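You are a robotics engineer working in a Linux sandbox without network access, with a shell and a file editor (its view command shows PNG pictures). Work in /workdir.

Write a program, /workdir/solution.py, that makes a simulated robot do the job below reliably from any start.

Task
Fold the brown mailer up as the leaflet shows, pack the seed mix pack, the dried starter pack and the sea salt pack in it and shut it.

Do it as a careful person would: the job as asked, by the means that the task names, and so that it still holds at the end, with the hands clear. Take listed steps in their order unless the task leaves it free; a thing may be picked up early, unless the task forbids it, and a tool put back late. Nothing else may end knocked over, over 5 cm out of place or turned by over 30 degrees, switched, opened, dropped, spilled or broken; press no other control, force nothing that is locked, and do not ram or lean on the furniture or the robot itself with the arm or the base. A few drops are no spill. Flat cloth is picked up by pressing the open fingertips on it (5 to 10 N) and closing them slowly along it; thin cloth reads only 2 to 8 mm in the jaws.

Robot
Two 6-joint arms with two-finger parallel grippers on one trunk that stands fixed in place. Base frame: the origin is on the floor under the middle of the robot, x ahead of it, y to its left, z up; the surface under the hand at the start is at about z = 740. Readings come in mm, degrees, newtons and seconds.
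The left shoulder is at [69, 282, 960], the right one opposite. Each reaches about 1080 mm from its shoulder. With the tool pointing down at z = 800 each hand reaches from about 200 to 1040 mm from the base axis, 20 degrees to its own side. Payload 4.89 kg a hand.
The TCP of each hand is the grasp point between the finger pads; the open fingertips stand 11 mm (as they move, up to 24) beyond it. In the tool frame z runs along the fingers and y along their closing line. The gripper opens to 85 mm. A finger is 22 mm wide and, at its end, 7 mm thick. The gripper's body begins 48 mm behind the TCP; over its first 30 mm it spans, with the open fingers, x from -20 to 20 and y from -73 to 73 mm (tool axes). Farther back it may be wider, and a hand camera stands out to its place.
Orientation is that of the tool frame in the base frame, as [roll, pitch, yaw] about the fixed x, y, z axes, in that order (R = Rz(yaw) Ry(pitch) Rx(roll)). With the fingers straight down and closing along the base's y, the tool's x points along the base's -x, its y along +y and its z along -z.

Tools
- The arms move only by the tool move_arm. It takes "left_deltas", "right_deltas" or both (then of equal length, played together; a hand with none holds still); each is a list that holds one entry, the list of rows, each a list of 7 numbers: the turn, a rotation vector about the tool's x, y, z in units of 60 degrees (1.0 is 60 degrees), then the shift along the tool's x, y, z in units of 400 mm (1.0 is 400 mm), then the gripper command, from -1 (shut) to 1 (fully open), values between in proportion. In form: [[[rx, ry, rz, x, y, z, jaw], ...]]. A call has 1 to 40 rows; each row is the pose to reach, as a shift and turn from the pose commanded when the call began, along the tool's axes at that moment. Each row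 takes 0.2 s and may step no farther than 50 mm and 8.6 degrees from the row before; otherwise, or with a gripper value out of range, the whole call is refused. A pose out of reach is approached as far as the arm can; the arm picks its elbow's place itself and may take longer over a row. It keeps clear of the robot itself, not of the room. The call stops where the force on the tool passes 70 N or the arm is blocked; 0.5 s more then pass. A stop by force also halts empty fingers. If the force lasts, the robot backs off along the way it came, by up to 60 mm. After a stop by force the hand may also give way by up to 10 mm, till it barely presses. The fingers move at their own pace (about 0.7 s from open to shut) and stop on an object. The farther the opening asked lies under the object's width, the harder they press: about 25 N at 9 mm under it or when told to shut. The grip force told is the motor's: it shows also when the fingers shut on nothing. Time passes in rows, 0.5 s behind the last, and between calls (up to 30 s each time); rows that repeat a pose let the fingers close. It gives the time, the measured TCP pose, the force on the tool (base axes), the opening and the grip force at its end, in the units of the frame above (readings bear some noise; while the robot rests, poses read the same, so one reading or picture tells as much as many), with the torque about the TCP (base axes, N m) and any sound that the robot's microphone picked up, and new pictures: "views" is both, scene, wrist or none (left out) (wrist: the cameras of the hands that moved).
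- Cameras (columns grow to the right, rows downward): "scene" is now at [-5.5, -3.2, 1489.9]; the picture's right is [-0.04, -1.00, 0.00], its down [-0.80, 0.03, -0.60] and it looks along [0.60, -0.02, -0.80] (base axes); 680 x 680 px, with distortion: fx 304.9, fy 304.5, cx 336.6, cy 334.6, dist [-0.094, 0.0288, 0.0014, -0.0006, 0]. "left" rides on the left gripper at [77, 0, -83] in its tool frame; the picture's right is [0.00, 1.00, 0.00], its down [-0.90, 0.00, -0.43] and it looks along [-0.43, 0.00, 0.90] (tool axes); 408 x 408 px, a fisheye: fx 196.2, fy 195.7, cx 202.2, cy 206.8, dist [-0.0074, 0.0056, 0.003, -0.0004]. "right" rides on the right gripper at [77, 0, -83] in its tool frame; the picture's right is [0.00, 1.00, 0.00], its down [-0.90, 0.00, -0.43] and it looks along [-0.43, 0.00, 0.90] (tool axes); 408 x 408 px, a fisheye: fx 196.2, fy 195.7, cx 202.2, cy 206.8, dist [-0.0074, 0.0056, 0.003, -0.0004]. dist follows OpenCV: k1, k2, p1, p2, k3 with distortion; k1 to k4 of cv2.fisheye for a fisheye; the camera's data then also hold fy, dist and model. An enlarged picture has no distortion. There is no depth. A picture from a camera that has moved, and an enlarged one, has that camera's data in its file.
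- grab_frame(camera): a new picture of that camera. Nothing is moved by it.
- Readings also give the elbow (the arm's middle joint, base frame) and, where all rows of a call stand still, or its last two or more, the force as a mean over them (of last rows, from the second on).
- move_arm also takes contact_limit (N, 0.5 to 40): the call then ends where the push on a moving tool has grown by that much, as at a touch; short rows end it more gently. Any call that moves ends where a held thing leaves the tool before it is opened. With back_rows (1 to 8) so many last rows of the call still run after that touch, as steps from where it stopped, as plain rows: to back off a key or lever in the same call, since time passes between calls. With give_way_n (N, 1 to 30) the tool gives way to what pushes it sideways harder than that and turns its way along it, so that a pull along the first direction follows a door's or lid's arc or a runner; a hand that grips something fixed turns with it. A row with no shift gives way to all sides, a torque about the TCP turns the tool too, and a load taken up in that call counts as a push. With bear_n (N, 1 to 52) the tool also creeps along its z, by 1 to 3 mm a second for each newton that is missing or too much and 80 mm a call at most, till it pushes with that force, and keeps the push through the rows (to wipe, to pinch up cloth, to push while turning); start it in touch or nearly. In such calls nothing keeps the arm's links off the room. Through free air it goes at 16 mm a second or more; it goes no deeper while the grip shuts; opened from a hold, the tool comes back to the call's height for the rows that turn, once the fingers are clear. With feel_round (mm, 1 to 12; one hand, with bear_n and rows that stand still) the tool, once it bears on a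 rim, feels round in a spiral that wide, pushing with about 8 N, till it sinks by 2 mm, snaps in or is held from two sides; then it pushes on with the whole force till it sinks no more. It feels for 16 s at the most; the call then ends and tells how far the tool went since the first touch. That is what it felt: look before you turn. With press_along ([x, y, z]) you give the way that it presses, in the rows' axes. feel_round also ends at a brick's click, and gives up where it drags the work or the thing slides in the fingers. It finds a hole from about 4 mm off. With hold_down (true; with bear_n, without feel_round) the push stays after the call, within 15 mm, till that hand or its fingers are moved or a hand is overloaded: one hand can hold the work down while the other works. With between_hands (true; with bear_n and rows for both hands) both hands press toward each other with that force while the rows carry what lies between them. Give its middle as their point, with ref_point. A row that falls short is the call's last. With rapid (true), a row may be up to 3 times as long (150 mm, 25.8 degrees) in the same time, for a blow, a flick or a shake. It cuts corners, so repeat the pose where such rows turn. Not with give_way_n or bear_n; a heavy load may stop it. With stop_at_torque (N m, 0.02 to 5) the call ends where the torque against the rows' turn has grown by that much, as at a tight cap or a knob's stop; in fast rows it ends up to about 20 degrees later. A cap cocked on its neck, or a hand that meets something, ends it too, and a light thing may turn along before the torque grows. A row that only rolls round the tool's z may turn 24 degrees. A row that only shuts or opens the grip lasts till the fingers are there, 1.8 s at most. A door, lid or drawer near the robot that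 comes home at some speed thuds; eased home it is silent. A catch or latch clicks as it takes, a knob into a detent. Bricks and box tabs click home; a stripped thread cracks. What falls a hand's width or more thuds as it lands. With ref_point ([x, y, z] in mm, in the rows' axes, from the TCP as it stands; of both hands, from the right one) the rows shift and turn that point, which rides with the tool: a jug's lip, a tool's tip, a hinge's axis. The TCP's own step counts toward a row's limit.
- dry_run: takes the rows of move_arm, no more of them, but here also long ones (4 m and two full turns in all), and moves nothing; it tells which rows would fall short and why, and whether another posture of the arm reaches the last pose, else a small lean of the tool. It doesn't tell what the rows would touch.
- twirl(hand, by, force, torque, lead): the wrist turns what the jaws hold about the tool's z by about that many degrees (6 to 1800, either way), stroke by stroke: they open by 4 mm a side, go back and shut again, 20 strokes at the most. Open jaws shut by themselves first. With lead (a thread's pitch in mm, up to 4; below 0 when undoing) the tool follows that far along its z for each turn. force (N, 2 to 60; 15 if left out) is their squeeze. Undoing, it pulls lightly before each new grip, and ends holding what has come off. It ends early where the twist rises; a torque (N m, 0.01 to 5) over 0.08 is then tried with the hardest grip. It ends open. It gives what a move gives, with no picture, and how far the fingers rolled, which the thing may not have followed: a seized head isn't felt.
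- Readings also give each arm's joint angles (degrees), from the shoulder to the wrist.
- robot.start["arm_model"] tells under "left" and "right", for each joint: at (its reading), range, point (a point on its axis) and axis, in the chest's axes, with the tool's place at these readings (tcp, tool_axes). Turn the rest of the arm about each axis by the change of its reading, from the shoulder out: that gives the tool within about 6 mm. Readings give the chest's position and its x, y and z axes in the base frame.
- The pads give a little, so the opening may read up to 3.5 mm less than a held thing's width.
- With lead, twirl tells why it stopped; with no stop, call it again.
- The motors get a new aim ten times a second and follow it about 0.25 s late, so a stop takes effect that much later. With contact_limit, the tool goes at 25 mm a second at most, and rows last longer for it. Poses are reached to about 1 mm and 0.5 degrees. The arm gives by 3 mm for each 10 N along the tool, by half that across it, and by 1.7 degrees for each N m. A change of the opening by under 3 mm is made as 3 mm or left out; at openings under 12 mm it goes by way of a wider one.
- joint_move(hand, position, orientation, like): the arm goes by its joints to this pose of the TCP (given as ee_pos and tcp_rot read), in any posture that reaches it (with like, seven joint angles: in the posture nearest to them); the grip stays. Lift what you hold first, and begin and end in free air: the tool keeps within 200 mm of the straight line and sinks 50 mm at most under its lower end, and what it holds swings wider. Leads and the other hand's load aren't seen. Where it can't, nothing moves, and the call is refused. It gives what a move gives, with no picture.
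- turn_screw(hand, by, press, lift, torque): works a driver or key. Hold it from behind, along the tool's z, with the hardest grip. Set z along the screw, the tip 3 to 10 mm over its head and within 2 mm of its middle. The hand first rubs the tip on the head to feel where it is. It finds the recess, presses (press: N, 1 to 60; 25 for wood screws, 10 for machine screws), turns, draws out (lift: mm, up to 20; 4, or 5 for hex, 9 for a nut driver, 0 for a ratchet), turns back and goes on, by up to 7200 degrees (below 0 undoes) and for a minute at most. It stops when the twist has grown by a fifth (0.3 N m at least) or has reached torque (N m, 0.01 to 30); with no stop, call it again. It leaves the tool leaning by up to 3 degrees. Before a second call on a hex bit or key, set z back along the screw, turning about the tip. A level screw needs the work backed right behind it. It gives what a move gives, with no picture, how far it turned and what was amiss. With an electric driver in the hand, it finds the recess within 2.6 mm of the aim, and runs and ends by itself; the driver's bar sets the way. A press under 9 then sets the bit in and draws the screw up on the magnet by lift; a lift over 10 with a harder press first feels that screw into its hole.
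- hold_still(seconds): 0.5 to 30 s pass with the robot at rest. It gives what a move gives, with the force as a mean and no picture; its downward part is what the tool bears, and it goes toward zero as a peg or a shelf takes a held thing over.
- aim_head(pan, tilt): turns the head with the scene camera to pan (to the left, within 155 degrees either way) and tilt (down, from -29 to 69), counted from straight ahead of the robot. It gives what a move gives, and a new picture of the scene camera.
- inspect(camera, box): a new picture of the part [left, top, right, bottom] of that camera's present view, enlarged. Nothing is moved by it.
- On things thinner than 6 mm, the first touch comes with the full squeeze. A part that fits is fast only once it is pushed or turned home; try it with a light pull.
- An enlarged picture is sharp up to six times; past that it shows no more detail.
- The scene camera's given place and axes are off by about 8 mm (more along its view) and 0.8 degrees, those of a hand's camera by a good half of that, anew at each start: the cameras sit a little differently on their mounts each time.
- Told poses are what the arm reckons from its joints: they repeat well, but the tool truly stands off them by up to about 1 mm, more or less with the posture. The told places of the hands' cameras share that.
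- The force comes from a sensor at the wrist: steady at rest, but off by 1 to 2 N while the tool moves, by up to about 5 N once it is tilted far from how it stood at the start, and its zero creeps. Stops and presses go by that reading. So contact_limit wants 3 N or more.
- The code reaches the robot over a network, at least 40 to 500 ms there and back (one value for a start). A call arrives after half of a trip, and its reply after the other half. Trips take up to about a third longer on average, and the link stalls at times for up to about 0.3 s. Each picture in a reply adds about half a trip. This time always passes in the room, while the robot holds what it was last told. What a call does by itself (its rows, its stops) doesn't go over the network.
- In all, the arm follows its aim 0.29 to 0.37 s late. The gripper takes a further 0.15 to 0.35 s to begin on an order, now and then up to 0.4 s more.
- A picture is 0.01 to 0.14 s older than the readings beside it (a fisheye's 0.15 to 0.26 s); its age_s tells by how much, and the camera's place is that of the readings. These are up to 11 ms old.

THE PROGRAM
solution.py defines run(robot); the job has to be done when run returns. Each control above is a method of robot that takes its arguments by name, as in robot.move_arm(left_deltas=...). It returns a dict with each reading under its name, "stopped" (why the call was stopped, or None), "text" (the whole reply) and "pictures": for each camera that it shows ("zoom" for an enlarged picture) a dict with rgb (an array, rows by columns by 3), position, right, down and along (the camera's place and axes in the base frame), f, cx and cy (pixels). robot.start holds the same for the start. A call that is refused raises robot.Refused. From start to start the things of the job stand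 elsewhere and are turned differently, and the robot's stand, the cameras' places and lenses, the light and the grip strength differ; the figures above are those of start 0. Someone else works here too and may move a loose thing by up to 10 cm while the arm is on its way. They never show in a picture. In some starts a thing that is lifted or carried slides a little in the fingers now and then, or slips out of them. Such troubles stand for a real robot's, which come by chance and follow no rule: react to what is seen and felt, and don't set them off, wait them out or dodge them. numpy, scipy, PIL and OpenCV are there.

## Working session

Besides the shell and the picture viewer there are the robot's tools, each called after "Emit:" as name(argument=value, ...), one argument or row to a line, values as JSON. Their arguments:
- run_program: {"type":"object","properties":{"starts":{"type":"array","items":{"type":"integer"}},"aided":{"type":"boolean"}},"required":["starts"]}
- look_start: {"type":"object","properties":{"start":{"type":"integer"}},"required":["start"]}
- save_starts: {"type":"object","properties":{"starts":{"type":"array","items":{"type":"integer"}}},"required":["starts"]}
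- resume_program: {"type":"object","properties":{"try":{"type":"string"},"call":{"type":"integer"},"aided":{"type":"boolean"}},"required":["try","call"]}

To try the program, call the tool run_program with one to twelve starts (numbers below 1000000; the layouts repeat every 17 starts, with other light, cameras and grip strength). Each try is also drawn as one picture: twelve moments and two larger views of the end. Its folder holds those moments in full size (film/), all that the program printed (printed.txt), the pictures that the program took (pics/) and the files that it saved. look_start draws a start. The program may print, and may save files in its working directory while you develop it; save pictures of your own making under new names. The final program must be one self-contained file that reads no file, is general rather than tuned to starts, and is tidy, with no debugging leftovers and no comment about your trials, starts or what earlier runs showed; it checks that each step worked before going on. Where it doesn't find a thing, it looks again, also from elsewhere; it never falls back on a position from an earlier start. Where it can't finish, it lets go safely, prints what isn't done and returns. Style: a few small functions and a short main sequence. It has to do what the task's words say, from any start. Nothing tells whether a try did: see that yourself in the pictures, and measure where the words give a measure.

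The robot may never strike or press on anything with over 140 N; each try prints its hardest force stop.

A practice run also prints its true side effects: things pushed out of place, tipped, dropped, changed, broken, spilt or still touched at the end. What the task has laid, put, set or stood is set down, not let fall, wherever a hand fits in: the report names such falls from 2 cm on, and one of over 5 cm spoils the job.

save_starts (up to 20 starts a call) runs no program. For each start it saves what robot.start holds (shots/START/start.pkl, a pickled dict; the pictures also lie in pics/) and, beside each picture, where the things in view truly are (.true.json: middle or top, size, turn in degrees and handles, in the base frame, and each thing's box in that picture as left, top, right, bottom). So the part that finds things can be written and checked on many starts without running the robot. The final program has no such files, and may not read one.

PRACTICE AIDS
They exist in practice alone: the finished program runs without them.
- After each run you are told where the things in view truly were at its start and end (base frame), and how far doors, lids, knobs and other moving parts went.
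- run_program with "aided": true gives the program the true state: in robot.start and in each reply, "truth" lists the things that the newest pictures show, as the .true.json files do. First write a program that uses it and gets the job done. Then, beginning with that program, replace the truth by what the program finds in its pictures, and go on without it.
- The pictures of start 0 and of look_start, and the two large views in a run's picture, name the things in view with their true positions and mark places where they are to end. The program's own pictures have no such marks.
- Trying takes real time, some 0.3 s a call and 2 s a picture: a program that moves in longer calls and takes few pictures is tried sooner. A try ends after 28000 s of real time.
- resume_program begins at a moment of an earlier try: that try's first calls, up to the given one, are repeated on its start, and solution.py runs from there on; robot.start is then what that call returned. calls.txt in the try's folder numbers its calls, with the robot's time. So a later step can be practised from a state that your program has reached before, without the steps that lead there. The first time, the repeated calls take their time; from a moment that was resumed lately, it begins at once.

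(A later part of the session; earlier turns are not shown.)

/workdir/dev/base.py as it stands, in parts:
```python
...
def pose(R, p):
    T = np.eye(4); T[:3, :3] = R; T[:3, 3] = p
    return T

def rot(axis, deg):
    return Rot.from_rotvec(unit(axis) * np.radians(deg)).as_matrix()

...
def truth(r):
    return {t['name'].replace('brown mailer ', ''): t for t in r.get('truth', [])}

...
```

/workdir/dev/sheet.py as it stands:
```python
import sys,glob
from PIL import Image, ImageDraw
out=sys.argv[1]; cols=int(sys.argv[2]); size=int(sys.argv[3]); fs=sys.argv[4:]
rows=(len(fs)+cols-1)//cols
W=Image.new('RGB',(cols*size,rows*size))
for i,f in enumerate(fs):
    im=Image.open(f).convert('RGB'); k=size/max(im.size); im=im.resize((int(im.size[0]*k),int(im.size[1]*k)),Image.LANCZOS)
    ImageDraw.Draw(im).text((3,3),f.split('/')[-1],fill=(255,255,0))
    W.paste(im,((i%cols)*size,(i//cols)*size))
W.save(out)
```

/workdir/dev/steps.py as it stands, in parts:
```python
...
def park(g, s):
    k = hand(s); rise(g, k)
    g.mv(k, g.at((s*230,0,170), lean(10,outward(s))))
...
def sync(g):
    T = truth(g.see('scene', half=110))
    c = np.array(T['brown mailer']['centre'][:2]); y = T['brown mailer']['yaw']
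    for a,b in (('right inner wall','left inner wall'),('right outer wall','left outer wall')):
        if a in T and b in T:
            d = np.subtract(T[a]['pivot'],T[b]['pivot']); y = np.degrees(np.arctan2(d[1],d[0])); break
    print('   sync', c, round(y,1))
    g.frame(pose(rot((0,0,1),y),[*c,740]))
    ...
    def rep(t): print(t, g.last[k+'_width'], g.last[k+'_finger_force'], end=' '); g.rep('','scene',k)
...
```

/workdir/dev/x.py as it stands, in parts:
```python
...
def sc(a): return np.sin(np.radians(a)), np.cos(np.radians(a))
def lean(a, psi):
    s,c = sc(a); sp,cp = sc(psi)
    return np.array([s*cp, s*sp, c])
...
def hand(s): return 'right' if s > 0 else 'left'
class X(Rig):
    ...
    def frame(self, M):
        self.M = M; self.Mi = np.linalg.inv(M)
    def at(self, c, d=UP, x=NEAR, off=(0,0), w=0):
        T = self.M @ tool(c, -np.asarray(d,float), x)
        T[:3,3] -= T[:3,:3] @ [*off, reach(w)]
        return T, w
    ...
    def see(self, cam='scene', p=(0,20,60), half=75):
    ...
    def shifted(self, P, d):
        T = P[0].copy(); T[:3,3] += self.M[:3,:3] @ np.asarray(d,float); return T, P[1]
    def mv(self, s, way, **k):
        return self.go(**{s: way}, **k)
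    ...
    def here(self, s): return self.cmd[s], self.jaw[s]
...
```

```bash
cd /workdir && cat dev/steps.py dev/e.py; cat dev/mk.sh dev/p.sh dev/l.sh dev/v.sh; tail -5 runs/031*/calls.txt
```

```text
def outward(s): return 0 if s > 0 else 180
def rise(g, k, z=160):
    if g.tip(k)[2] < z-5: g.mv(k, g.shifted(g.here(k), (0,0,z-g.tip(k)[2])))
def park(g, s):
    k = hand(s); rise(g, k)
    g.mv(k, g.at((s*230,0,170), lean(10,outward(s))))
def hold(g, s, x, y, n=30, d=UP, w=85):
    H = lambda z: g.at((x,y,z), d, w=w)
    k = hand(s); rise(g, k)
    g.mv(k, H(160))
    pin(g, k, H(2), n)
def back_ear(g, s):
    k = hand(s)
    F = lambda x, z, L=0: g.at((s*x,96,z), lean(L,outward(s)), (s,0,0), (-11,0))
    g.mv(k, F(175,100))
    pry(g, k, F(164,0), (-s,0,0), 59)
    way = [F(172,12), F(170,3)]
    way += [F(106.4+59*sc(a)[1], max(3,59*sc(a)[0]-16)) for a in range(20,91,10)]
    over = [F(105+45*sc(a)[1]+1.4*sc(a)[0], 1.4+45*sc(a)[0]-1.4*sc(a)[1], (a-90)/4) for a in (*range(100,161,10),168)]
    g.mv(k, way+over, step=10); g.rep('back ear', 'scene', k)
    g.mv(k, over[::-1]+[F(125,45), F(135,45)], step=12); g.rep('free', 'scene', k)
def front_wall(g, top=146):
    def wall(a, r=56):
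        s,c = sc(a)
        return g.at((30, -64-r*c-1.4*s, 1.4+r*s-1.4*c), lean(np.interp(a,(60,110),(0,18)),0), off=(-11,0))
    F = lambda y, z: g.at((30,y,z), off=(-11,0))
    g.mv('right', [g.shifted(F(-150,120),(150,0,0)), F(-150,80), F(-145,10)])
    d = pry(g, 'right', F(-135,-13), (0,1,0), 71, 25, table=False, leave=False)
    g.rep('pried','scene','right')
    g.mv('right', [F(-63+d[1]-71*sc(a)[1], min(56,71*sc(a)[0]-15)) for a in range(30,81,5)]+[wall(a) for a in (*range(100,top,10),top)], step=8); g.rep('front','scene','right')
    g.mv('right', [wall(a) for a in range(top,89,-10)]+[F(-100,50)], step=10); g.rep('free','scene','right')
def front_ear(g, s):
    k = hand(s)
    F = lambda x, pad, w, z=42: g.at((s*x, -64+pad-w/2, z), lean(18,outward(s)), (s,0,0), w=w)
    g.mv(k, [g.shifted(g.here(k),(0,0,max(0,100-g.tip(k)[2]))), F(150,-55,0,100), F(150,-55,0)])
    g.mv(k, [F(150,-20,0), F(152,3,0), F(141,20,0)]+[F(141,20,50)]*4+[F(80,20,50)], step=10); g.rep('in','scene',k)
    g.mv(k, [F(80,20-2*i,50-8*i+(i==5)) for i in range(1,6)]+[F(80,10,11)]*4); g.rep('squeeze','scene',k)
    g.mv(k, [F(80,10+2*i,10+8*i) for i in range(1,6)]+[F(80,20,50)]*3+[F(140,20,50), F(145,20,50,100)], step=10); g.rep('free','scene',k)
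def sync(g):
    T = truth(g.see('scene', half=110))
    c = np.array(T['brown mailer']['centre'][:2]); y = T['brown mailer']['yaw']
    for a,b in (('right inner wall','left inner wall'),('right outer wall','left outer wall')):
        if a in T and b in T:
            d = np.subtract(T[a]['pivot'],T[b]['pivot']); y = np.degrees(np.arctan2(d[1],d[0])); break
    print('   sync', c, round(y,1))
    g.frame(pose(rot((0,0,1),y),[*c,740]))
def side_lift(g, s):
    k = hand(s); rise(g, k)
    g.mv(k, g.at((s*270,0,110)))
    V = lambda x, z, L: g.at((s*x,0,z), lean(L,outward(s)), off=(0,s*7.25))
    pry(g, k, V(255,0,0), (-s,0,0), 72)
    g.mv(k, [V(270,40,38), V(266,11,38), V(240,11,38)], step=10); g.rep('under','scene',k)
    g.mv(k, [V(225,30,42), V(196,84,45), V(152,112,45), V(105,118,45), V(75,108,45)], step=10); g.rep('up','scene',k)
def side_free(g, s):
    k = hand(s)
    V = lambda x, z, L: g.at((s*x,0,z), lean(L,outward(s)), off=(0,s*7.25))
    g.mv(k, [V(105,120,45), V(152,112,45), V(200,90,45), V(250,90,45), V(250,150,45)], step=20); g.rep('free','scene',k)
def stand_walls(g):
    k = 'left'; x = -103
    def E(y, z, tilt, w=85, off=42.5): return g.at((x,y,z), lean(8,180)+[0,sc(tilt)[0],0], (-1,0,0), (0,off), w)
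    arc = [E(64+67.6*sc(a)[1]-27*sc(a)[0], 1.4+67.6*sc(a)[0]+27*sc(a)[1], 12) for a in range(0,86,5)]
    rise(g, k); g.mv(k, [E(142,110,12), E(142,28,12)])
    g.mv(k, arc[:10], step=8)
    g.mv(k, arc[10:], step=8)
    g.mv(k, [E(0,72,0,85,0)]*2, step=3)
    for w in (70,55,40):
        g.mv(k, [E((85-w)/18,83.5-reach(w),0,w,0)]*4)
    g.rep('held','scene',k)
def roll(g, s):
    k = hand(s)
    U = lambda x, z, L, w: g.at((s*x,0,z), lean(L,outward(s)), off=(0,s*w/2), w=w)
    rise(g, k); g.mv(k, [U(250,200,45,64), U(245,90,45,64)]); g.rep('ready','scene',k)
    g.mv(k, [U(202,81,45,64), U(157,108,45,64), U(110,115,45,64), U(85,110,46,64), U(68,101,46,64), U(59,89,37,64), U(55,77,27,63), U(57,62,18,56), U(63,50,11,48)], step=9); g.rep('210','scene',k)
    lock(g, s)
def lock(g, s):
    k = hand(s)
    O = lambda z, w, x=110: g.at((s*x,0,z), off=(0,-s*w/2), w=w)
    def rep(t): print(t, g.last[k+'_width'], g.last[k+'_finger_force'], end=' '); g.rep('','scene',k)
    g.mv(k, [O(z,w) for z, w in ((42,44),(35,38),(28,32),(22,28)) for _ in range(3)]); rep('down')
    g.mv(k, [O(z,w) for z, w in ((22,22),(22,16),(22,10)) for _ in range(3)]+[(O(22,9)[0],0)]*3); rep('close')
    for z in (12,20,10,18):
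        if g.last[k+'_width'] < 11: break
        g.mv(k, [(O(z,9)[0],0)]*3); rep('wiggle')
    g.mv(k, [O(10,12)]*5); rep('loose')
    g.mv(k, [O(z,12) for z in (6,3,0,-3,-3,-3)]); rep('press')
    g.mv(k, [O(-3,24)]*4); rep('open')
    g.mv(k, O(22,24)); rep('up')
def clamp(g, s):
    k = hand(s)
    g.mv(k, [g.at((s*104.5,0,22), w=20)]+[g.at((s*104.5,0,22), w=0)]*5)
def run(robot):
    g = X(robot); g.frame(pose(rot((0,0,1),-88),[491,-54,740])); g.scene = robot.grab_frame(camera='scene')['pictures']['scene']
    g.jaw = dict(left=48, right=0)
    lock(g, -1)
    g.mv('right', [(g.cmd['right'],24)]*4)
    park(g, 1); park(g, -1); sync(g)
#!/bin/bash
cd /workdir; cat "$@" > solution.py; python3 -c "import ast;ast.parse(open('solution.py').read())"
#!/bin/bash
cd /workdir; d=$(ls -d runs/* | tail -1); echo $d; cat $d/printed.txt | cut -c1-330
#!/bin/bash
# l.sh from to : the last run's call log
cd /workdir; d=$(ls -d runs/* | tail -1); f=$(find $d -name log.txt); awk -v a=${1:-0} -v b=${2:-9999} '{n=substr($1,2)+0; if(n>=a&&n<=b)print}' $f | sed 's/  */ /g; s/\[ /[/g'
#!/bin/bash
# v.sh [cols size] : sheet of the last run's own pictures
cd /workdir; d=$(ls -d runs/* | tail -1); python3 dev/sheet.py pics/s.png ${1:-4} ${2:-400} $(ls $d/pics/*.png | grep -v '/000_' | tail -${3:-12})
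211 352.4 s move_arm
212 353.9 s move_arm
213 355.5 s move_arm
214 357.1 s move_arm
215 357.1 s inspect
```

```bash
cd /workdir && ls runs/031_start12 runs/031_start12/film start0/pics; cat geo.py | head -50; cat dev/kin.py; cat shots/12/pics/*scene*.true.json | head -c 5000
```

```text
runs/031_start12:
calls.txt
film
film.png
log.txt
pics
printed.txt
solution.py

runs/031_start12/film:
00_294s.png
01_294s.png
02_311s.png
03_311s.png
04_334s.png
05_334s.png
06_334s.png
07_334s.png
08_352s.png
09_352s.png
10_357s.png
11_357s.png

start0/pics:
000_left.json
000_left.png
000_right.json
000_right.png
000_scene.json
000_scene.png
import json,numpy as np,collections
acc=collections.defaultdict(lambda:collections.defaultdict(list))
for s in range(17):
    seen={}
    for c in ['scene','left','right']:
        d=json.load(open(f'shots/{s}/pics/000_{c}.true.json'))
        for t in d['things']: seen[t['name']]=t
    m=seen['brown mailer']; a=np.radians(m['yaw']); c=np.array(m['centre']);c[2]=740
    R=np.array([[np.cos(a),-np.sin(a),0],[np.sin(a),np.cos(a),0],[0,0,1]])
    for n,t in seen.items():
        if 'moves' in t:
            acc[n]['centre'].append(R.T@(np.array(t['centre'])-c))
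            acc[n]['pivot'].append(R.T@(np.array(t['pivot'])-c))
            acc[n]['axis'].append(R.T@(np.array(t['axis'])))
            acc[n]['so'].append(t['shut_open'])
            if 'handles' in t: acc[n]['h'].append(R.T@(np.array(t['handles'][0])-c))
np.set_printoptions(precision=1,suppress=True)
for n in sorted(acc):
    print(n[13:],len(acc[n]['centre']),{k:np.mean(v,0) for k,v in acc[n].items()})
import pickle, numpy as np
from scipy.spatial.transform import Rotation as Rot
S=pickle.load(open('/workdir/shots/0/start.pkl','rb'))
AM=S['arm_model']
def fk(side,q,pts=False):
    m=AM[side]; T=np.eye(4); out=[]
    for i in range(7):
        a=np.array(m['axis'][i]); p=np.array(m['point'][i])
        out.append(((T@[*p,1])[:3]+[0,0,960],T[:3,:3]@a))
        if i==2: continue
        R=Rot.from_rotvec(a/np.linalg.norm(a)*np.radians(q[i]-m['at'][i])).as_matrix()
        D=np.eye(4); D[:3,:3]=R; D[:3,3]=p-R@p; T=T@D
    E=np.eye(4); E[:3,:3]=Rot.from_matrix(np.array(m['tool_axes']).T).as_matrix(); E[:3,3]=m['tcp']
    E=T@E; E[2,3]+=960
    return (E,out) if pts else E
def ik(side,T,q0=None,it=60):
    q=np.array(q0 if q0 is not None else AM[side]['at'],float); rg=np.array(AM[side]['range'])
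    for _ in range(it):
        E,o=fk(side,q,True)
        e=np.r_[T[:3,3]-E[:3,3],200*Rot.from_matrix(T[:3,:3]@E[:3,:3].T).as_rotvec()]
        if np.linalg.norm(e)<.2: break
        J=np.array([np.r_[np.cross(a,E[:3,3]-p),200*a] for p,a in o]).T
        dq=np.degrees(np.linalg.solve(J.T@J+30*np.eye(7),J.T@e))
        q=np.clip(q+dq*min(1,12/abs(dq).max()),rg[:,0],rg[:,1])
    return q,np.linalg.norm(e)
if __name__=='__main__':
    np.set_printoptions(precision=1,suppress=True)
    print(fk('right',[23.9,46.7,0,58.8,84.4,76.1,32.3]))
    E,o=fk('right',AM['right']['at'],True); print([p for p,a in o])
{"time_s": 0.0, "things": [{"name": "brown mailer", "centre": [484.0, -55.0, 741.0], "size": [216.0, 128.0, 3.0], "yaw": -88.0, "tilt": 0, "foot_top_z": [740.0, 743.0], "box": [313, 329, 398, 374]}, {"name": "seed mix pack", "centre": [812.0, 157.0, 748.0], "size": [90.0, 55.0, 16.0], "yaw": 155.0, "tilt": 0, "foot_top_z": [740.0, 756.0], "box": [269, 253, 298, 278]}, {"name": "brown mailer inside", "top": [488.0, -55.0, 743.0], "size": [172.0, 101.0], "yaw": -88.0}, {"name": "dried starter pack", "centre": [470.0, 280.0, 748.0], "size": [85.0, 55.0, 16.0], "yaw": 48.0, "tilt": 0, "foot_top_z": [740.0, 756.0], "box": [208, 338, 245, 372]}, {"name": "sea salt pack", "centre": [562.0, -411.0, 748.0], "size": [80.0, 50.0, 16.0], "yaw": 30.0, "tilt": 0, "foot_top_z": [740.0, 756.0], "box": [462, 311, 496, 340]}, {"name": "brown mailer right back ear", "centre": [587.0, -186.0, 741.0], "handles": [[584.0, -209.0, 741.0]], "moves": "turns", "axis": [-1.0, -0.03, 0.0], "pivot": [588.0, -157.0, 741.0], "now": 0.0, "shut_open": [90.0, 0.0], "box": [387, 311, 411, 329]}, {"name": "brown mailer right inner wall", "centre": [492.0, -276.0, 741.0], "handles": [[492.0, -303.0, 741.0]],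 "moves": "turns", "axis": [-1.0, -0.03, 0.0], "pivot": [490.0, -241.0, 741.0], "now": 0.0, "shut_open": [90.0, 0.0], "box": [419, 329, 453, 368]}, {"name": "brown mailer right wall top", "centre": [490.0, -238.0, 741.0], "moves": "turns", "axis": [-1.0, -0.03, 0.0], "pivot": [490.0, -234.0, 741.0], "now": 0.0, "shut_open": [90.0, 0.0], "box": [417, 329, 427, 368]}, {"name": "brown mailer right lid wing", "centre": [686.0, -172.0, 741.0], "handles": [[700.0, -199.0, 741.0]], "moves": "turns", "axis": [-1.0, -0.03, 0.0], "pivot": [683.0, -146.0, 741.0], "now": 0.0, "shut_open": [90.0, 0.0], "box": [379, 282, 402, 310]}, {"name": "brown mailer right outer wall", "centre": [489.0, -199.0, 741.0], "moves": "turns", "axis": [-1.0, -0.03, 0.0], "pivot": [488.0, -163.0, 741.0], "now": 0.0, "shut_open": [90.0, 0.0], "box": [391, 328, 426, 371]}, {"name": "brown mailer left inner wall", "centre": [477.0, 166.0, 741.0], "handles": [[477.0, 193.0, 741.0]], "moves": "turns", "axis": [1.0, 0.03, 0.0], "pivot": [479.0, 131.0, 741.0], "now": 0.0, "shut_open": [90.0, 0.0], "box": [255, 334, 284, 373]}, {"name": "brown mailer left back ear", "centre": [578.0, 82.0, 741.0], "handles": [[574.0, 105.0, 741.0]], "moves": "turns", "axis": [1.0, 0.03, 0.0], "pivot": [581.0, 53.0, 741.0], "now": 0.0, "shut_open": [90.0, 0.0], "box": [292, 313, 314, 333]}, {"name": "brown mailer left wall top", "centre": [479.0, 128.0, 741.0], "moves": "turns", "axis": [1.0, 0.03, 0.0], "pivot": [479.0, 124.0, 741.0], "now": 0.0, "shut_open": [90.0, 0.0], "box": [283, 334, 287, 373]}, {"name": "brown mailer left outer wall", "centre": [480.0, 89.0, 741.0], "moves": "turns", "axis": [1.0, 0.03, 0.0], "pivot": [481.0, 53.0, 741.0], "now": 0.0, "shut_open": [90.0, 0.0], "box": [284, 332, 314, 374]}, {"name": "brown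 mailer left lid wing", "centre": [678.0, 75.0, 741.0], "handles": [[690.0, 103.0, 741.0]], "moves": "turns", "axis": [1.0, 0.03, 0.0], "pivot": [677.0, 48.0, 741.0], "now": 0.0, "shut_open": [90.0, 0.0], "box": [296, 283, 317, 312]}, {"name": "brown mailer right front ear", "centre": [391.0, -192.0, 741.0], "handles": [[395.0, -215.0, 741.0]], "moves": "turns", "axis": [-1.0, -0.03, 0.0], "pivot": [388.0, -163.0, 741.0], "now": 0.0, "shut_open": [90.0, 0.0], "box": [397, 370, 424, 395]}]}
```

View /workdir/start0/pics/000_scene.png

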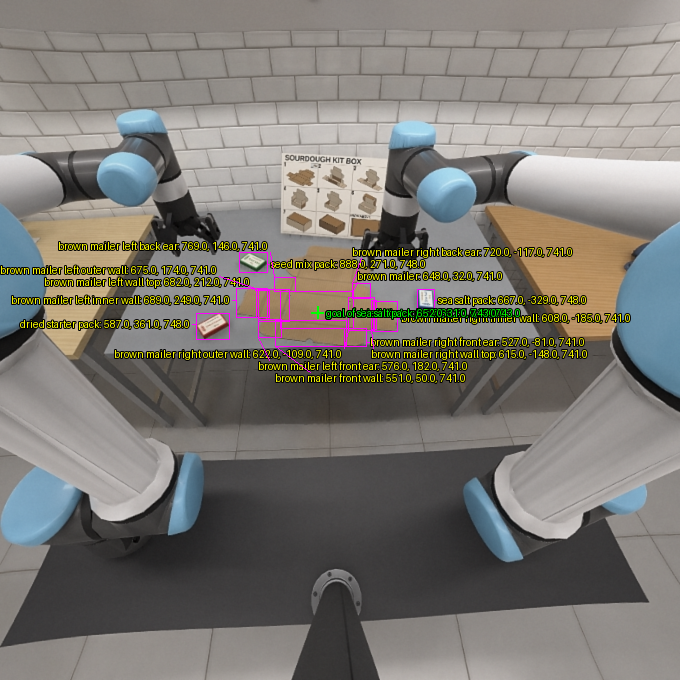

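```bash
cd /workdir && ls runs/031_start12/pics | tail -4; cat runs/031_start12/printed.txt | tail -8 | cut -c1-400
```

```text
254_zoom.json
254_zoom.png
261_zoom.json
261_zoom.png
press 12.9 1.1  c8 L [-103.3   -0.4    3.5] F[-0.8 -2.7 16.2]
     box [491.0, -54.0, 741.0] -88.0 0 | LBE=90 LFE=90 LIW=96 LOW=90 LWT=84 RBE=90 RFE=90 RIW=101 RLW=0 ROW=90 RWT=79
open 24.4 0.1  c10 L [-99.2   0.3   3. ] F[-9.4 -3.8 15.9]
     box [491.0, -56.0, 741.0] -88.0 0 | LBE=90 LFE=90 LIW=92 LOW=90 LWT=87 RBE=90 RFE=90 RIW=101 RLW=0 ROW=90 RWT=79
up 24.1 0.1  c12 L [-98.   -0.5  21.6] F[ 0.4  0.5 -1. ]
     box [491.0, -54.0, 742.0] -88.0 0 | LBE=90 LFE=90 LIW=92 LOW=90 LWT=87 RBE=90 RFE=90 RIW=101 RLW=0 ROW=90 RWT=79
     box [491.0, -55.0, 741.0] -88.0 0 | LBE=90 LIW=92 LLW=-0 LOW=90 LWT=87 RBE=90 RFE=90 RIW=101 RLW=0 ROW=90 RWT=78
   sync [491. -55.] -87.8
```

View /workdir/runs/031_start12/film.png

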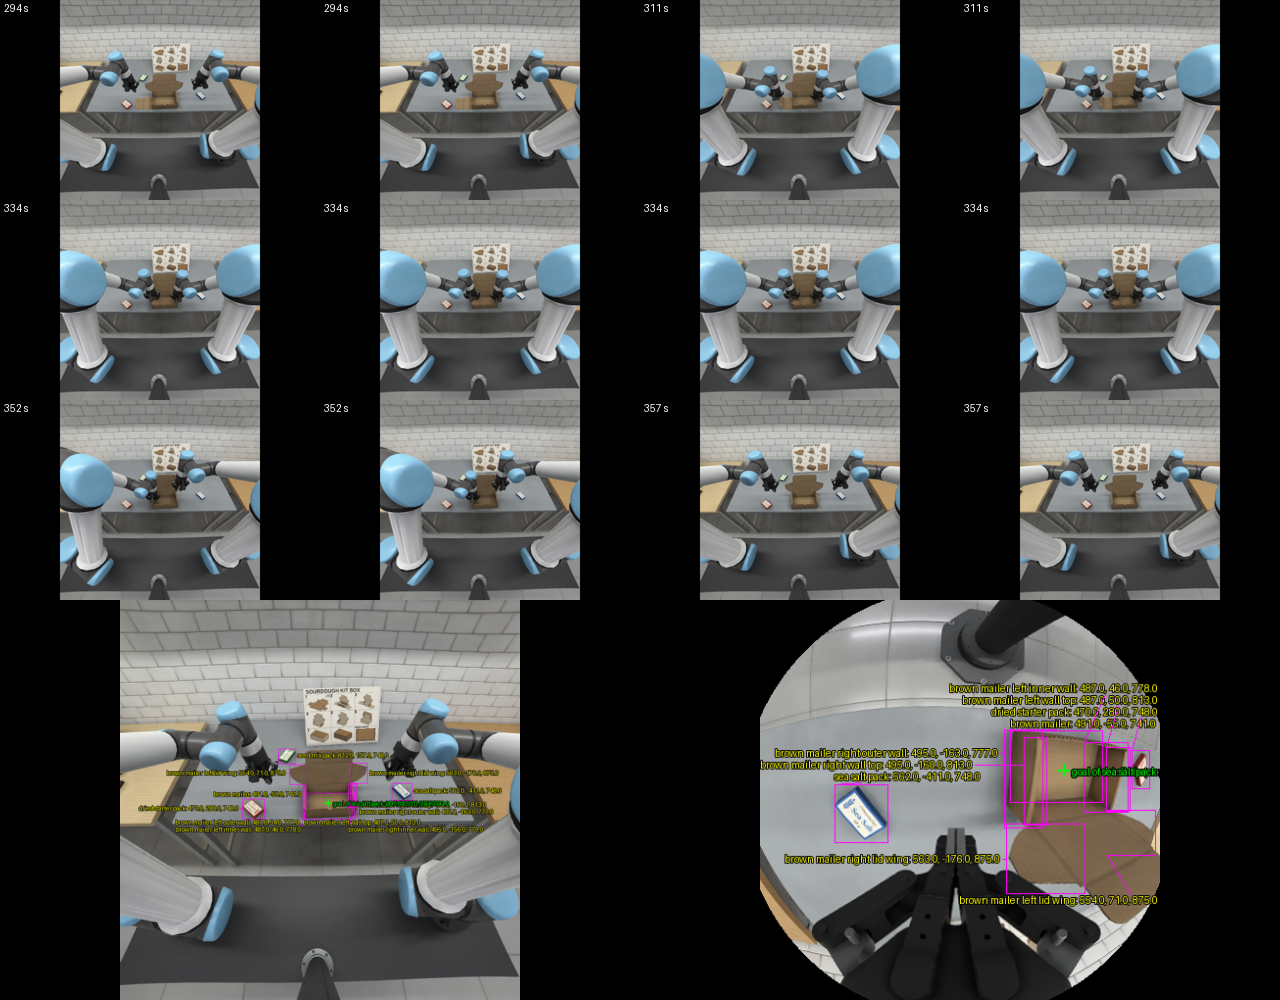

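```bash
cd /workdir && cat > dev/steps2.py <<'EOF'
def stow(g, s, name, x_put, x_end):
    k = hand(s); park(g, -s); park(g, s)
    t = truth(g.robot.grab_frame(camera='scene'))[name]; g.n += 1
    width = t['size'][1]
    c = (g.Mi @ [*t['centre'][:2], 740, 1])[:3]
    sy, cy = sc(t['yaw']); a = g.Mi[:3,:3] @ [cy, sy, 0]
    if a[1] > 0: a = -a
    P = lambda z, w: g.at((c[0], c[1], z), x=a, w=w)
    g.mv(k, [P(170, width+24), P(40, width+24)])
    g.mv(k, P(7, width+24), step=12)
    G = P(3, width)[0]
    g.mv(k, [(G, width+10)]*2+[(G, width-6)]*5); print(name, g.last[k+'_width'], g.last[k+'_finger_force'])
    B = lambda x, z, w: (g.at((x, 4, z), w=width)[0], w)
    g.carrying = True
    g.mv(k, [g.shifted(g.here(k), (0,0,127))]*2); g.rep('lifted', k, k)
    g.mv(k, [B(x_put, 130, width-6), B(x_put, 16, width-6)], step=25)
    g.mv(k, B(x_put, 3, width-6), contact_limit=4, step=3); g.rep('down', k, k)
    g.carrying = False
    g.mv(k, [(g.cmd[k], width+6)]*4)
    g.mv(k, B(x_put, 45, width+6), step=15)
    if x_end != x_put:
        d = np.sign(x_end - x_put)
        N = lambda x, z: g.at((x - d*(width/2+7.3), 4, z))
        g.mv(k, [N(x_put-d*8, 45)]*3+[N(x_put-d*8, 8), N(x_end, 8), N(x_end-d*8, 8), N(x_end-d*8, 45)], step=10)
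    g.mv(k, g.shifted(g.here(k), (0,0,110)))
    r = g.see(k)
    for n, t in truth(r).items():
        if 'pack' in n: print('     ', n, (g.Mi @ [*t['centre'], 1])[:3], t['yaw'], t['tilt'])
EOF
cat > dev/e.py <<'EOF'
def run(robot):
    g = X(robot); g.frame(pose(rot((0,0,1),-87.8),[491,-55,740])); g.scene = robot.grab_frame(camera='scene')['pictures']['scene']
    g.jaw = dict(left=0, right=0)
    stow(g, -1, 'seed mix pack', -10, -62)
    stow(g, -1, 'dried starter pack', 15, 62)
    stow(g, 1, 'sea salt pack', 0, 0)
    park(g, 1); sync(g)
EOF
dev/mk.sh dev/base.py dev/x.py dev/steps.py dev/steps2.py dev/e.py
```

```text
(no output)
```

Emit:
resume_program(
  try="031_start12",
  call=215,
  aided=true,
)

```text
start 12: the program crashed; ended at 374 s after 12 calls; force stops 0; side effects: kit box lid is still touched; kit box flap is still touched; kit seeds is still touched; picture: runs/032_start12/film.png
truly, at the start (base frame, mm): brown mailer middle [484.0, -55.0, 741.0], turned -88.0 degrees; seed mix pack middle [812.0, 157.0, 748.0], turned 155.0 degrees; brown mailer inside top [488.0, -55.0, 743.0], turned -88.0 degrees; dried starter pack middle [470.0, 280.0, 748.0], turned 48.0 degrees; sea salt pack middle [562.0, -411.0, 748.0], turned 30.0 degrees; brown mailer right back ear middle [587.0, -186.0, 741.0], turned to 0.0 degrees (shut 90.0, open 0.0); brown mailer right inner wall middle [492.0, -276.0, 741.0], turned to 0.0 degrees (shut 90.0, open 0.0); brown mailer right wall top middle [490.0, -238.0, 741.0], turned to 0.0 degrees (shut 90.0, open 0.0); brown mailer right lid wing middle [686.0, -172.0, 741.0], turned to 0.0 degrees (shut 90.0, open 0.0); brown mailer right outer wall middle [489.0, -199.0, 741.0], turned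 to 0.0 degrees (shut 90.0, open 0.0); brown mailer left inner wall middle [477.0, 166.0, 741.0], turned to 0.0 degrees (shut 90.0, open 0.0); brown mailer left back ear middle [578.0, 82.0, 741.0], turned to 0.0 degrees (shut 90.0, open 0.0); brown mailer left wall top middle [479.0, 128.0, 741.0], turned to 0.0 degrees (shut 90.0, open 0.0); brown mailer left outer wall middle [480.0, 89.0, 741.0], turned to 0.0 degrees (shut 90.0, open 0.0); brown mailer left lid wing middle [678.0, 75.0, 741.0], turned to 0.0 degrees (shut 90.0, open 0.0); brown mailer right front ear middle [391.0, -192.0, 741.0], turned to 0.0 degrees (shut 90.0, open 0.0)
truly, at the end (base frame, mm): brown mailer middle [398.0, -146.0, 794.0], turned -82.0 degrees; seed mix pack middle [502.0, -47.0, 783.0], turned -178.0 degrees; brown mailer inside top [401.0, -146.0, 792.0], turned -82.0 degrees; dried starter pack middle [470.0, 280.0, 748.0], turned 48.0 degrees; sea salt pack middle [562.0, -411.0, 748.0], turned 30.0 degrees; brown mailer left wall top middle [441.0, -34.0, 833.0], turned to 95.1 degrees (shut 90.0, open 0.0); brown mailer left lid wing middle [450.0, -16.0, 837.0], turned to -25.4 degrees (shut 90.0, open 0.0); brown mailer left inner wall middle [412.0, -42.0, 814.0], turned to 84.3 degrees (shut 90.0, open 0.0); brown mailer left outer wall middle [412.0, -35.0, 814.0], turned to 89.6 degrees (shut 90.0, open 0.0); brown mailer right lid wing middle [487.0, -254.0, 838.0], turned to -31.5 degrees (shut 90.0, open 0.0); brown mailer lid middle [459.0, -137.0, 830.0], turned to 91.3 degrees (shut 90.0, open 0.0); brown mailer back wall middle [462.0, -137.0, 759.0], turned to 88.5 degrees (shut 90.0, open 0.0); brown mailer left front ear middle [392.0, -41.0, 843.0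], turned to 89.6 degrees (shut 90.0, open 0.0); brown mailer right wall top middle [472.0, -242.0, 833.0], turned to 89.3 degrees (shut 90.0, open 0.0); brown mailer right front ear middle [423.0, -249.0, 843.0], turned to 89.6 degrees (shut 90.0, open 0.0); brown mailer right outer wall middle [443.0, -249.0, 814.0], turned to 89.5 degrees (shut 90.0, open 0.0)
truly, parts that move: brown mailer right back ear turns from 90 (shut) to 0 (open) degrees: 0 at the start, 0 to 89.6 on the way, 89.6 at the end; brown mailer right inner wall turns from 90 (shut) to 0 (open) degrees: 0 at the start, 0 to 101.2 on the way, 101.2 at the end; brown mailer right wall top turns from 90 (shut) to 0 (open) degrees: 0 at the start, 0 to 89.3 on the way, 89.3 at the end; brown mailer right lid wing turns from 90 (shut) to 0 (open) degrees: 0 at the start, -31.7 to 0 on the way, -31.5 at the end; brown mailer right outer wall turns from 90 (shut) to 0 (open) degrees: 0 at the start, 0 to 90 on the way, 89.5 at the end; brown mailer left inner wall turns from 90 (shut) to 0 (open) degrees: 0 at the start, 0 to 108.8 on the way, 84.3 at the end; brown mailer left back ear turns from 90 (shut) to 0 (open) degrees: 0 at the start, 0 to 89.6 on the way, 89.5 at the end; brown mailer left wall top turns from 90 (shut) to 0 (open) degrees: 0 at the start, 0 to 98.2 on the way, 95.1 at the end
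seed mix pack 54.0 12.5
lifted c7 L [-199.7  329.3  129.7] F[ 0.4 -0.4 -1.8]
     box [491.0, -55.0, 741.0] -88.0 0 | BW=89 FW=89 LBE=90 LLW=-0 L=-1 RFE=90 RIW=101 RLW=0 ROW=90 RWT=78 TF=-0
down c10 L [-7.3  3.6 39.9] F[0.  1.  6.8]
     box [398.0, -146.0, 794.0] -82.0 57 | BW=88 LFE=90 LIW=84 LLW=-25 LOW=90 LWT=95 L=91 RFE=90 RLW=-32 ROW=90 RWT=89
moved
```

```bash
cd /workdir && python3 - <<'EOF'
s=open('dev/steps2.py').read()
s=s.replace("g.mv(k, [P(170, width+24), P(40, width+24)])","side = np.sign(c[0])*max(abs(c[0]),260)\n    g.mv(k, [g.at((side,0,170)), g.at((side,c[1],170), x=a, w=width+24), P(170, width+24), P(40, width+24)])")
s=s.replace("g.mv(k, [B(x_put, 130, width-6), B(x_put, 16, width-6)], step=25)","g.mv(k, [(g.at((side,c[1],130), w=width)[0], width-6), B(side, 130, width-6), B(x_put, 130, width-6), B(x_put, 16, width-6)], step=25)")
open('dev/steps2.py','w').write(s)
EOF
dev/mk.sh dev/base.py dev/x.py dev/steps.py dev/steps2.py dev/e.py
```

```text
(no output)
```

Emit:
resume_program(
  try="031_start12",
  call=215,
  aided=true,
)

```text
start 12: the program crashed; ended at 387 s after 17 calls; force stops 0; side effects: none; picture: runs/033_start12/film.png
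truly, at the start (base frame, mm): brown mailer middle [484.0, -55.0, 741.0], turned -88.0 degrees; seed mix pack middle [812.0, 157.0, 748.0], turned 155.0 degrees; brown mailer inside top [488.0, -55.0, 743.0], turned -88.0 degrees; dried starter pack middle [470.0, 280.0, 748.0], turned 48.0 degrees; sea salt pack middle [562.0, -411.0, 748.0], turned 30.0 degrees; brown mailer right back ear middle [587.0, -186.0, 741.0], turned to 0.0 degrees (shut 90.0, open 0.0); brown mailer right inner wall middle [492.0, -276.0, 741.0], turned to 0.0 degrees (shut 90.0, open 0.0); brown mailer right wall top middle [490.0, -238.0, 741.0], turned to 0.0 degrees (shut 90.0, open 0.0); brown mailer right lid wing middle [686.0, -172.0, 741.0], turned to 0.0 degrees (shut 90.0, open 0.0); brown mailer right outer wall middle [489.0, -199.0, 741.0], turned to 0.0 degrees (shut 90.0, open 0.0); brown mailer left inner wall middle [477.0, 166.0, 741.0], turned to 0.0 degrees (shut 90.0, open 0.0); brown mailer left back ear middle [578.0, 82.0, 741.0], turned to 0.0 degrees (shut 90.0, open 0.0); brown mailer left wall top middle [479.0, 128.0, 741.0], turned to 0.0 degrees (shut 90.0, open 0.0); brown mailer left outer wall middle [480.0, 89.0, 741.0], turned to 0.0 degrees (shut 90.0, open 0.0); brown mailer left lid wing middle [678.0, 75.0, 741.0], turned to 0.0 degrees (shut 90.0, open 0.0); brown mailer right front ear middle [391.0, -192.0, 741.0], turned to 0.0 degrees (shut 90.0, open 0.0)
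truly, at the end (base frame, mm): brown mailer middle [491.0, -40.0, 741.0], turned -88.0 degrees; seed mix pack middle [493.0, 10.0, 751.0], turned -176.0 degrees; brown mailer inside top [495.0, -40.0, 743.0], turned -88.0 degrees; dried starter pack middle [470.0, 280.0, 748.0], turned 48.0 degrees; sea salt pack middle [562.0, -411.0, 748.0], turned 30.0 degrees; brown mailer lid middle [558.0, -38.0, 875.0], turned to -0.9 degrees (shut 90.0, open 0.0); brown mailer tuck flap middle [560.0, -38.0, 969.0], turned to -0.0 degrees (shut 90.0, open 0.0); brown mailer left lid wing middle [554.0, 86.0, 875.0], turned to -0.5 degrees (shut 90.0, open 0.0); brown mailer left wall top middle [488.0, 65.0, 813.0], turned to 87.3 degrees (shut 90.0, open 0.0); brown mailer right lid wing middle [561.0, -161.0, 876.0], turned to 0.0 degrees (shut 90.0, open 0.0); brown mailer right wall top middle [494.0, -145.0, 813.0], turned to 78.0 degrees (shut 90.0, open 0.0); brown mailer back wall middle [555.0, -38.0, 777.0], turned to 89.2 degrees (shut 90.0, open 0.0); brown mailer front wall middle [426.0, -42.0, 777.0], turned to 89.2 degrees (shut 90.0, open 0.0); brown mailer left inner wall middle [488.0, 61.0, 778.0], turned to 92.1 degrees (shut 90.0, open 0.0); brown mailer left outer wall middle [488.0, 69.0, 777.0], turned to 89.6 degrees (shut 90.0, open 0.0); brown mailer right inner wall middle [494.0, -141.0, 779.0], turned to 101.2 degrees (shut 90.0, open 0.0)
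truly, parts that move: brown mailer right back ear turns from 90 (shut) to 0 (open) degrees: 0 at the start, 0 to 89.6 on the way, 89.6 at the end; brown mailer right inner wall turns from 90 (shut) to 0 (open) degrees: 0 at the start, 0 to 101.2 on the way, 101.2 at the end; brown mailer right wall top turns from 90 (shut) to 0 (open) degrees: 0 at the start, 0 to 78 on the way, 78 at the end; brown mailer right lid wing turns from 90 (shut) to 0 (open) degrees: 0 at the start, 0 to 0 on the way, 0 at the end; brown mailer right outer wall turns from 90 (shut) to 0 (open) degrees: 0 at the start, 0 to 89.7 on the way, 89.7 at the end; brown mailer left inner wall turns from 90 (shut) to 0 (open) degrees: 0 at the start, 0 to 92.1 on the way, 92.1 at the end; brown mailer left back ear turns from 90 (shut) to 0 (open) degrees: 0 at the start, 0 to 89.6 on the way, 89.6 at the end; brown mailer left wall top turns from 90 (shut) to 0 (open) degrees: 0 at the start, 0 to 87.3 on the way, 87.3 at the end
seed mix pack 54.0 12.7
lifted c7 L [-199.5  328.9  129.7] F[ 0.7 -0.3 -1.3]
     box [491.0, -55.0, 741.0] -88.0 0 | BW=89 FW=89 LBE=90 LLW=-0 L=-1 RFE=90 RIW=101 RLW=0 ROW=90 RWT=78 TF=-0
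down c10 L [-9.8  4.6 16.3] F[0.1 0.2 0.7]
     box [491.0, -55.0, 741.0] -88.0 0 | BW=89 FW=89 LFE=90 LIW=92 LOW=90 LWT=87 L=-1 RFE=90 RIW=101 ROW=90 RWT=78
     box [491.0, -40.0, 741.0] -88.0 0 | BW=89 FW=89 LIW=92 LLW=-0 LOW=90 LWT=87 L=-1 RIW=101 RLW=0 RWT=78 TF=-0
moved
```

```bash
cd /workdir && dev/l.sh; dev/v.sh 3 400 3
```

```text
c1 t358.2 r n1 goal [230. 0. 170.] at [230.1 -0.4 170.1] w0 F[-0.2 0.3 -0.1] Q[-0.05, -0.01, 0.0] rot0.3 
c2 t359.1 l n1 goal [-230. 0. 170.] at [-230.1 0.6 170. ] w0 F[0.6 0.3 -0.4] Q[-0.03, 0.08, -0.01] rot0.2 
c4 t363.4 l n17 goal [-199.5 328.9 40. ] at [-199.6 329.1 39.6] w79 F[-0.1 -0.2 -0.3] Q[0.05, -0.02, 0.02] rot0.3 
c5 t364.6 l n3 goal [-199.5 328.9 7. ] at [-199.5 329.3 7.1] w79 F[1. 0.3 -0.2] Q[-0.03, 0.14, 0.0] rot0.2 
c6 t367.0 l n7 goal [-199.5 328.9 1.8] at [-199.3 329.2 2.8] w54 F[0.1 -0.4 0.2] Q[-0.06, 0.05, 0.02] rot0.2 
c7 t368.7 l n5 goal [-199.5 328.9 128.8] at [-199.5 328.9 129.7] w54 F[0.7 -0.3 -1.3] Q[0.04, 0.11, -0.02] rot0.2 
c9 t375.9 l n32 goal [-10. 4. 14.8] at [-10. 4.8 16.4] w54 F[-0.2 -0.1 1.9] Q[0.0, 0.1, 0.04] rot0.2 
c10 t376.9 l n5 cont=4 goal [-10. 4. 1.8] at [-9.8 4.6 16.3] w54 F[0.1 0.2 0.7] Q[-0.01, 0.0, 0.01] rot0.2 stopped in row 2 (left hand): the force 
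c12 t378.9 l n4 goal [-9.8 4.6 17.9] at [-9.8 4.5 18. ] w61 F[-0.1 0.1 0.7] Q[-0.01, -0.03, 0.01] rot0.0 
c13 t380.1 l n2 goal [-10. 4. 46.4] at [-10.1 3.7 46.2] w61 F[0.1 -0.1 -0.3] Q[0.03, 0.01, -0.02] rot0.3 
c14 t385.2 l n22 goal [-19.2 4. 45. ] at [-19.6 3.6 45.1] w0 F[0.3 0.1 -0.3] Q[0.0, 0.05, -0.02] rot0.2 
c15 t386.5 l n3 goal [-19.2 4. 155. ] at [-19.9 3.4 154.5] w0 F[0.2 -0.3 -0.5] Q[0.04, 0.05, -0.01] rot0.2 
```

View /workdir/pics/s.png

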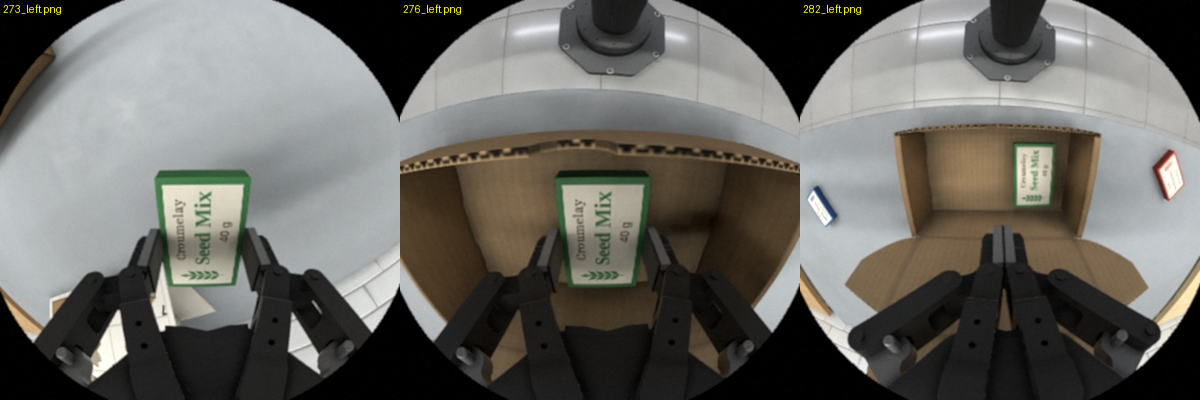

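```bash
cd /workdir && cat > dev/steps2.py <<'EOF'
def packs_seen(g, k):
    r = g.see(k)
    for n, t in truth(r).items():
        if 'pack' in n: print('     ', n, (g.Mi @ [*t['centre'], 1])[:3], t['yaw'], t['tilt'])
def stow(g, s, name, x_put):
    k = hand(s); park(g, -s); park(g, s)
    t = truth(g.robot.grab_frame(camera='scene'))[name]; g.n += 1
    width = t['size'][1]
    c = (g.Mi @ [*t['centre'][:2], 740, 1])[:3]
    sy, cy = sc(t['yaw']); a = g.Mi[:3,:3] @ [cy, sy, 0]
    if a[1] > 0: a = -a
    P = lambda z, w: g.at((c[0], c[1], z), x=a, w=w)
    side = np.sign(c[0])*max(abs(c[0]),260)
    g.mv(k, [g.at((side,0,170)), g.at((side,c[1],170), x=a, w=width+24), P(170, width+24), P(40, width+24)])
    g.mv(k, P(7, width+24), step=12)
    G = P(3, width)[0]
    g.mv(k, [(G, width+10)]*2+[(G, width-6)]*5); print(name, g.last[k+'_width'], g.last[k+'_finger_force'])
    tilt = 9*np.sign(x_put)
    B = lambda x, z, w: (g.at((x, 3, z+width/2*abs(sc(tilt)[0])), lean(tilt,180), w=width)[0], w)
    g.carrying = True
    g.mv(k, [g.shifted(g.here(k), (0,0,127))]*2)
    g.mv(k, [(g.at((side,c[1],130), w=width)[0], width-6), B(side, 130, width-6), B(x_put, 130, width-6), B(x_put, 30, width-6)], step=25)
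    g.mv(k, B(x_put, 6.5, width-6), step=6); g.rep('down', k, k)
    g.carrying = False
    g.mv(k, [(g.cmd[k], width+4)]*4); g.rep('open', None, k)
    g.mv(k, [B(x_put, 30, width+4), B(x_put/2, 150, width+4)], step=15)
    packs_seen(g, k)
def spread(g, s):
    k = hand(s)
    g.mv(k, [g.at((0,3,120))]*2+[g.at((0,3,30))])
    g.mv(k, g.at((0,3,8)), step=6); g.rep('between', None, k)
    g.mv(k, [g.at((0,3,8), w=w) for w in (14,28,42,56) for _ in range(2)]+[g.at((0,3,8), w=56)]*2); g.rep('spread', None, k)
    g.mv(k, [g.at((0,3,8), w=48)]*3+[g.at((0,3,150), w=48)], step=20)
    packs_seen(g, k)
EOF
cat > dev/e.py <<'EOF'
def run(robot):
    g = X(robot); g.frame(pose(rot((0,0,1),-87.8),[491,-55,740])); g.scene = robot.grab_frame(camera='scene')['pictures']['scene']
    g.jaw = dict(left=0, right=0)
    stow(g, -1, 'seed mix pack', 38)
    stow(g, -1, 'dried starter pack', -38)
    spread(g, -1)
    stow(g, 1, 'sea salt pack', 0)
    park(g, 1); sync(g)
EOF
dev/mk.sh dev/base.py dev/x.py dev/steps.py dev/steps2.py dev/e.py
```

```text
(no output)
```

Emit:
resume_program(
  try="031_start12",
  call=215,
  aided=true,
)

```text
start 12: the program crashed; ended at 417 s after 32 calls; force stops 0; side effects: none; picture: runs/034_start12/film.png
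truly, at the start (base frame, mm): brown mailer middle [484.0, -55.0, 741.0], turned -88.0 degrees; seed mix pack middle [812.0, 157.0, 748.0], turned 155.0 degrees; brown mailer inside top [488.0, -55.0, 743.0], turned -88.0 degrees; dried starter pack middle [470.0, 280.0, 748.0], turned 48.0 degrees; sea salt pack middle [562.0, -411.0, 748.0], turned 30.0 degrees; brown mailer right back ear middle [587.0, -186.0, 741.0], turned to 0.0 degrees (shut 90.0, open 0.0); brown mailer right inner wall middle [492.0, -276.0, 741.0], turned to 0.0 degrees (shut 90.0, open 0.0); brown mailer right wall top middle [490.0, -238.0, 741.0], turned to 0.0 degrees (shut 90.0, open 0.0); brown mailer right lid wing middle [686.0, -172.0, 741.0], turned to 0.0 degrees (shut 90.0, open 0.0); brown mailer right outer wall middle [489.0, -199.0, 741.0], turned to 0.0 degrees (shut 90.0, open 0.0); brown mailer left inner wall middle [477.0, 166.0, 741.0], turned to 0.0 degrees (shut 90.0, open 0.0); brown mailer left back ear middle [578.0, 82.0, 741.0], turned to 0.0 degrees (shut 90.0, open 0.0); brown mailer left wall top middle [479.0, 128.0, 741.0], turned to 0.0 degrees (shut 90.0, open 0.0); brown mailer left outer wall middle [480.0, 89.0, 741.0], turned to 0.0 degrees (shut 90.0, open 0.0); brown mailer left lid wing middle [678.0, 75.0, 741.0], turned to 0.0 degrees (shut 90.0, open 0.0); brown mailer right front ear middle [391.0, -192.0, 741.0], turned to 0.0 degrees (shut 90.0, open 0.0)
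truly, at the end (base frame, mm): brown mailer middle [492.0, -63.0, 741.0], turned -88.0 degrees; seed mix pack middle [498.0, -120.0, 751.0], turned -177.0 degrees; brown mailer inside top [496.0, -63.0, 743.0], turned -88.0 degrees; dried starter pack middle [492.0, 10.0, 751.0], turned 2.0 degrees; sea salt pack middle [562.0, -411.0, 748.0], turned 30.0 degrees; brown mailer lid middle [559.0, -60.0, 875.0], turned to -0.9 degrees (shut 90.0, open 0.0); brown mailer tuck flap middle [561.0, -60.0, 969.0], turned to -0.0 degrees (shut 90.0, open 0.0); brown mailer right lid wing middle [564.0, -184.0, 876.0], turned to 0.0 degrees (shut 90.0, open 0.0); brown mailer left lid wing middle [554.0, 64.0, 875.0], turned to -0.5 degrees (shut 90.0, open 0.0); brown mailer left wall top middle [488.0, 42.0, 813.0], turned to 87.5 degrees (shut 90.0, open 0.0); brown mailer back wall middle [556.0, -60.0, 777.0], turned to 89.2 degrees (shut 90.0, open 0.0); brown mailer right wall top middle [496.0, -168.0, 813.0], turned to 78.0 degrees (shut 90.0, open 0.0); brown mailer front wall middle [427.0, -65.0, 777.0], turned to 89.3 degrees (shut 90.0, open 0.0); brown mailer left inner wall middle [488.0, 39.0, 778.0], turned to 92.4 degrees (shut 90.0, open 0.0); brown mailer left outer wall middle [487.0, 46.0, 777.0], turned to 89.6 degrees (shut 90.0, open 0.0); brown mailer left front ear middle [452.0, 41.0, 776.0], turned to 89.6 degrees (shut 90.0, open 0.0)
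truly, parts that move: brown mailer right back ear turns from 90 (shut) to 0 (open) degrees: 0 at the start, 0 to 89.6 on the way, 89.6 at the end; brown mailer right inner wall turns from 90 (shut) to 0 (open) degrees: 0 at the start, 0 to 101.2 on the way, 101.2 at the end; brown mailer right wall top turns from 90 (shut) to 0 (open) degrees: 0 at the start, 0 to 78 on the way, 78 at the end; brown mailer right lid wing turns from 90 (shut) to 0 (open) degrees: 0 at the start, 0 to 0 on the way, 0 at the end; brown mailer right outer wall turns from 90 (shut) to 0 (open) degrees: 0 at the start, 0 to 89.7 on the way, 89.7 at the end; brown mailer left inner wall turns from 90 (shut) to 0 (open) degrees: 0 at the start, 0 to 92.7 on the way, 92.4 at the end; brown mailer left back ear turns from 90 (shut) to 0 (open) degrees: 0 at the start, 0 to 0 on the way, 0 at the end; brown mailer left wall top turns from 90 (shut) to 0 (open) degrees: 0 at the start, 0 to 87.7 on the way, 87.5 at the end
seed mix pack 54.0 12.6
down c9 L [37.8  3.3 11.2] F[0.3 0.2 0. ]
     box [491.0, -55.0, 741.0] -88.0 0 | BW=89 FW=89 LFE=90 LIW=92 LOW=90 L=-1 RFE=90 RIW=101 RLW=0 ROW=90 RWT=78
open c11 L [37.4  3.2 12.4] F[0.5 0.4 0.9]
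     box [491.0, -55.0, 741.0] -88.0 0 | BW=89 FW=89 LLW=-0 LWT=87 L=-1 RFE=90 RIW=101 RLW=0 ROW=90 RWT=78 TF=-0
      seed mix pack [38.2  3.5 11. ] -177.0 0
      dried starter pack [-335.6   -8.1    8. ] 48.0 0
      sea salt pack [358.5  57.3   8. ] 30.0 0
dried starter pack 54.0 12.6
down c22 L [-38.3   3.1  10.8] F[0.1 0.1 0.4]
     box [491.0, -55.0, 741.0] -88.0 0 | BW=89 FW=89 LFE=90 LIW=92 LOW=90 LWT=87 L=-1 RFE=90 RIW=101 RLW=0 ROW=90
open c24 L [-38.    3.2  12.1] F[ 0.2 -0.   0.9]
     box [491.0, -55.0, 741.0] -88.0 0 | BW=89 FW=89 LFE=90 LIW=92 LLW=-0 LOW=90 LWT=87 L=-1 RLW=0 RWT=78 TF=-0
      seed mix pack [38.2  3.5 11. ] -177.0 0
      dried starter pack [-37.9   3.5  11. ] 3.0 0
      sea salt pack [358.5  57.3   8. ] 30.0 0
between c28 L [ 0.4  3.1 13.7] F[-2.1 -2.9 12.3]
spread c29 L [ 1.4  3.5 13.6] F[ 2.2 -1.2 11.5]
     box [492.0, -63.0, 741.0] -88.0 0 | BW=89 FW=89 LFE=90 LIW=92 LLW=-0 LOW=90 LWT=88 L=-1 RLW=0 RWT=78 TF=-0
moved
```

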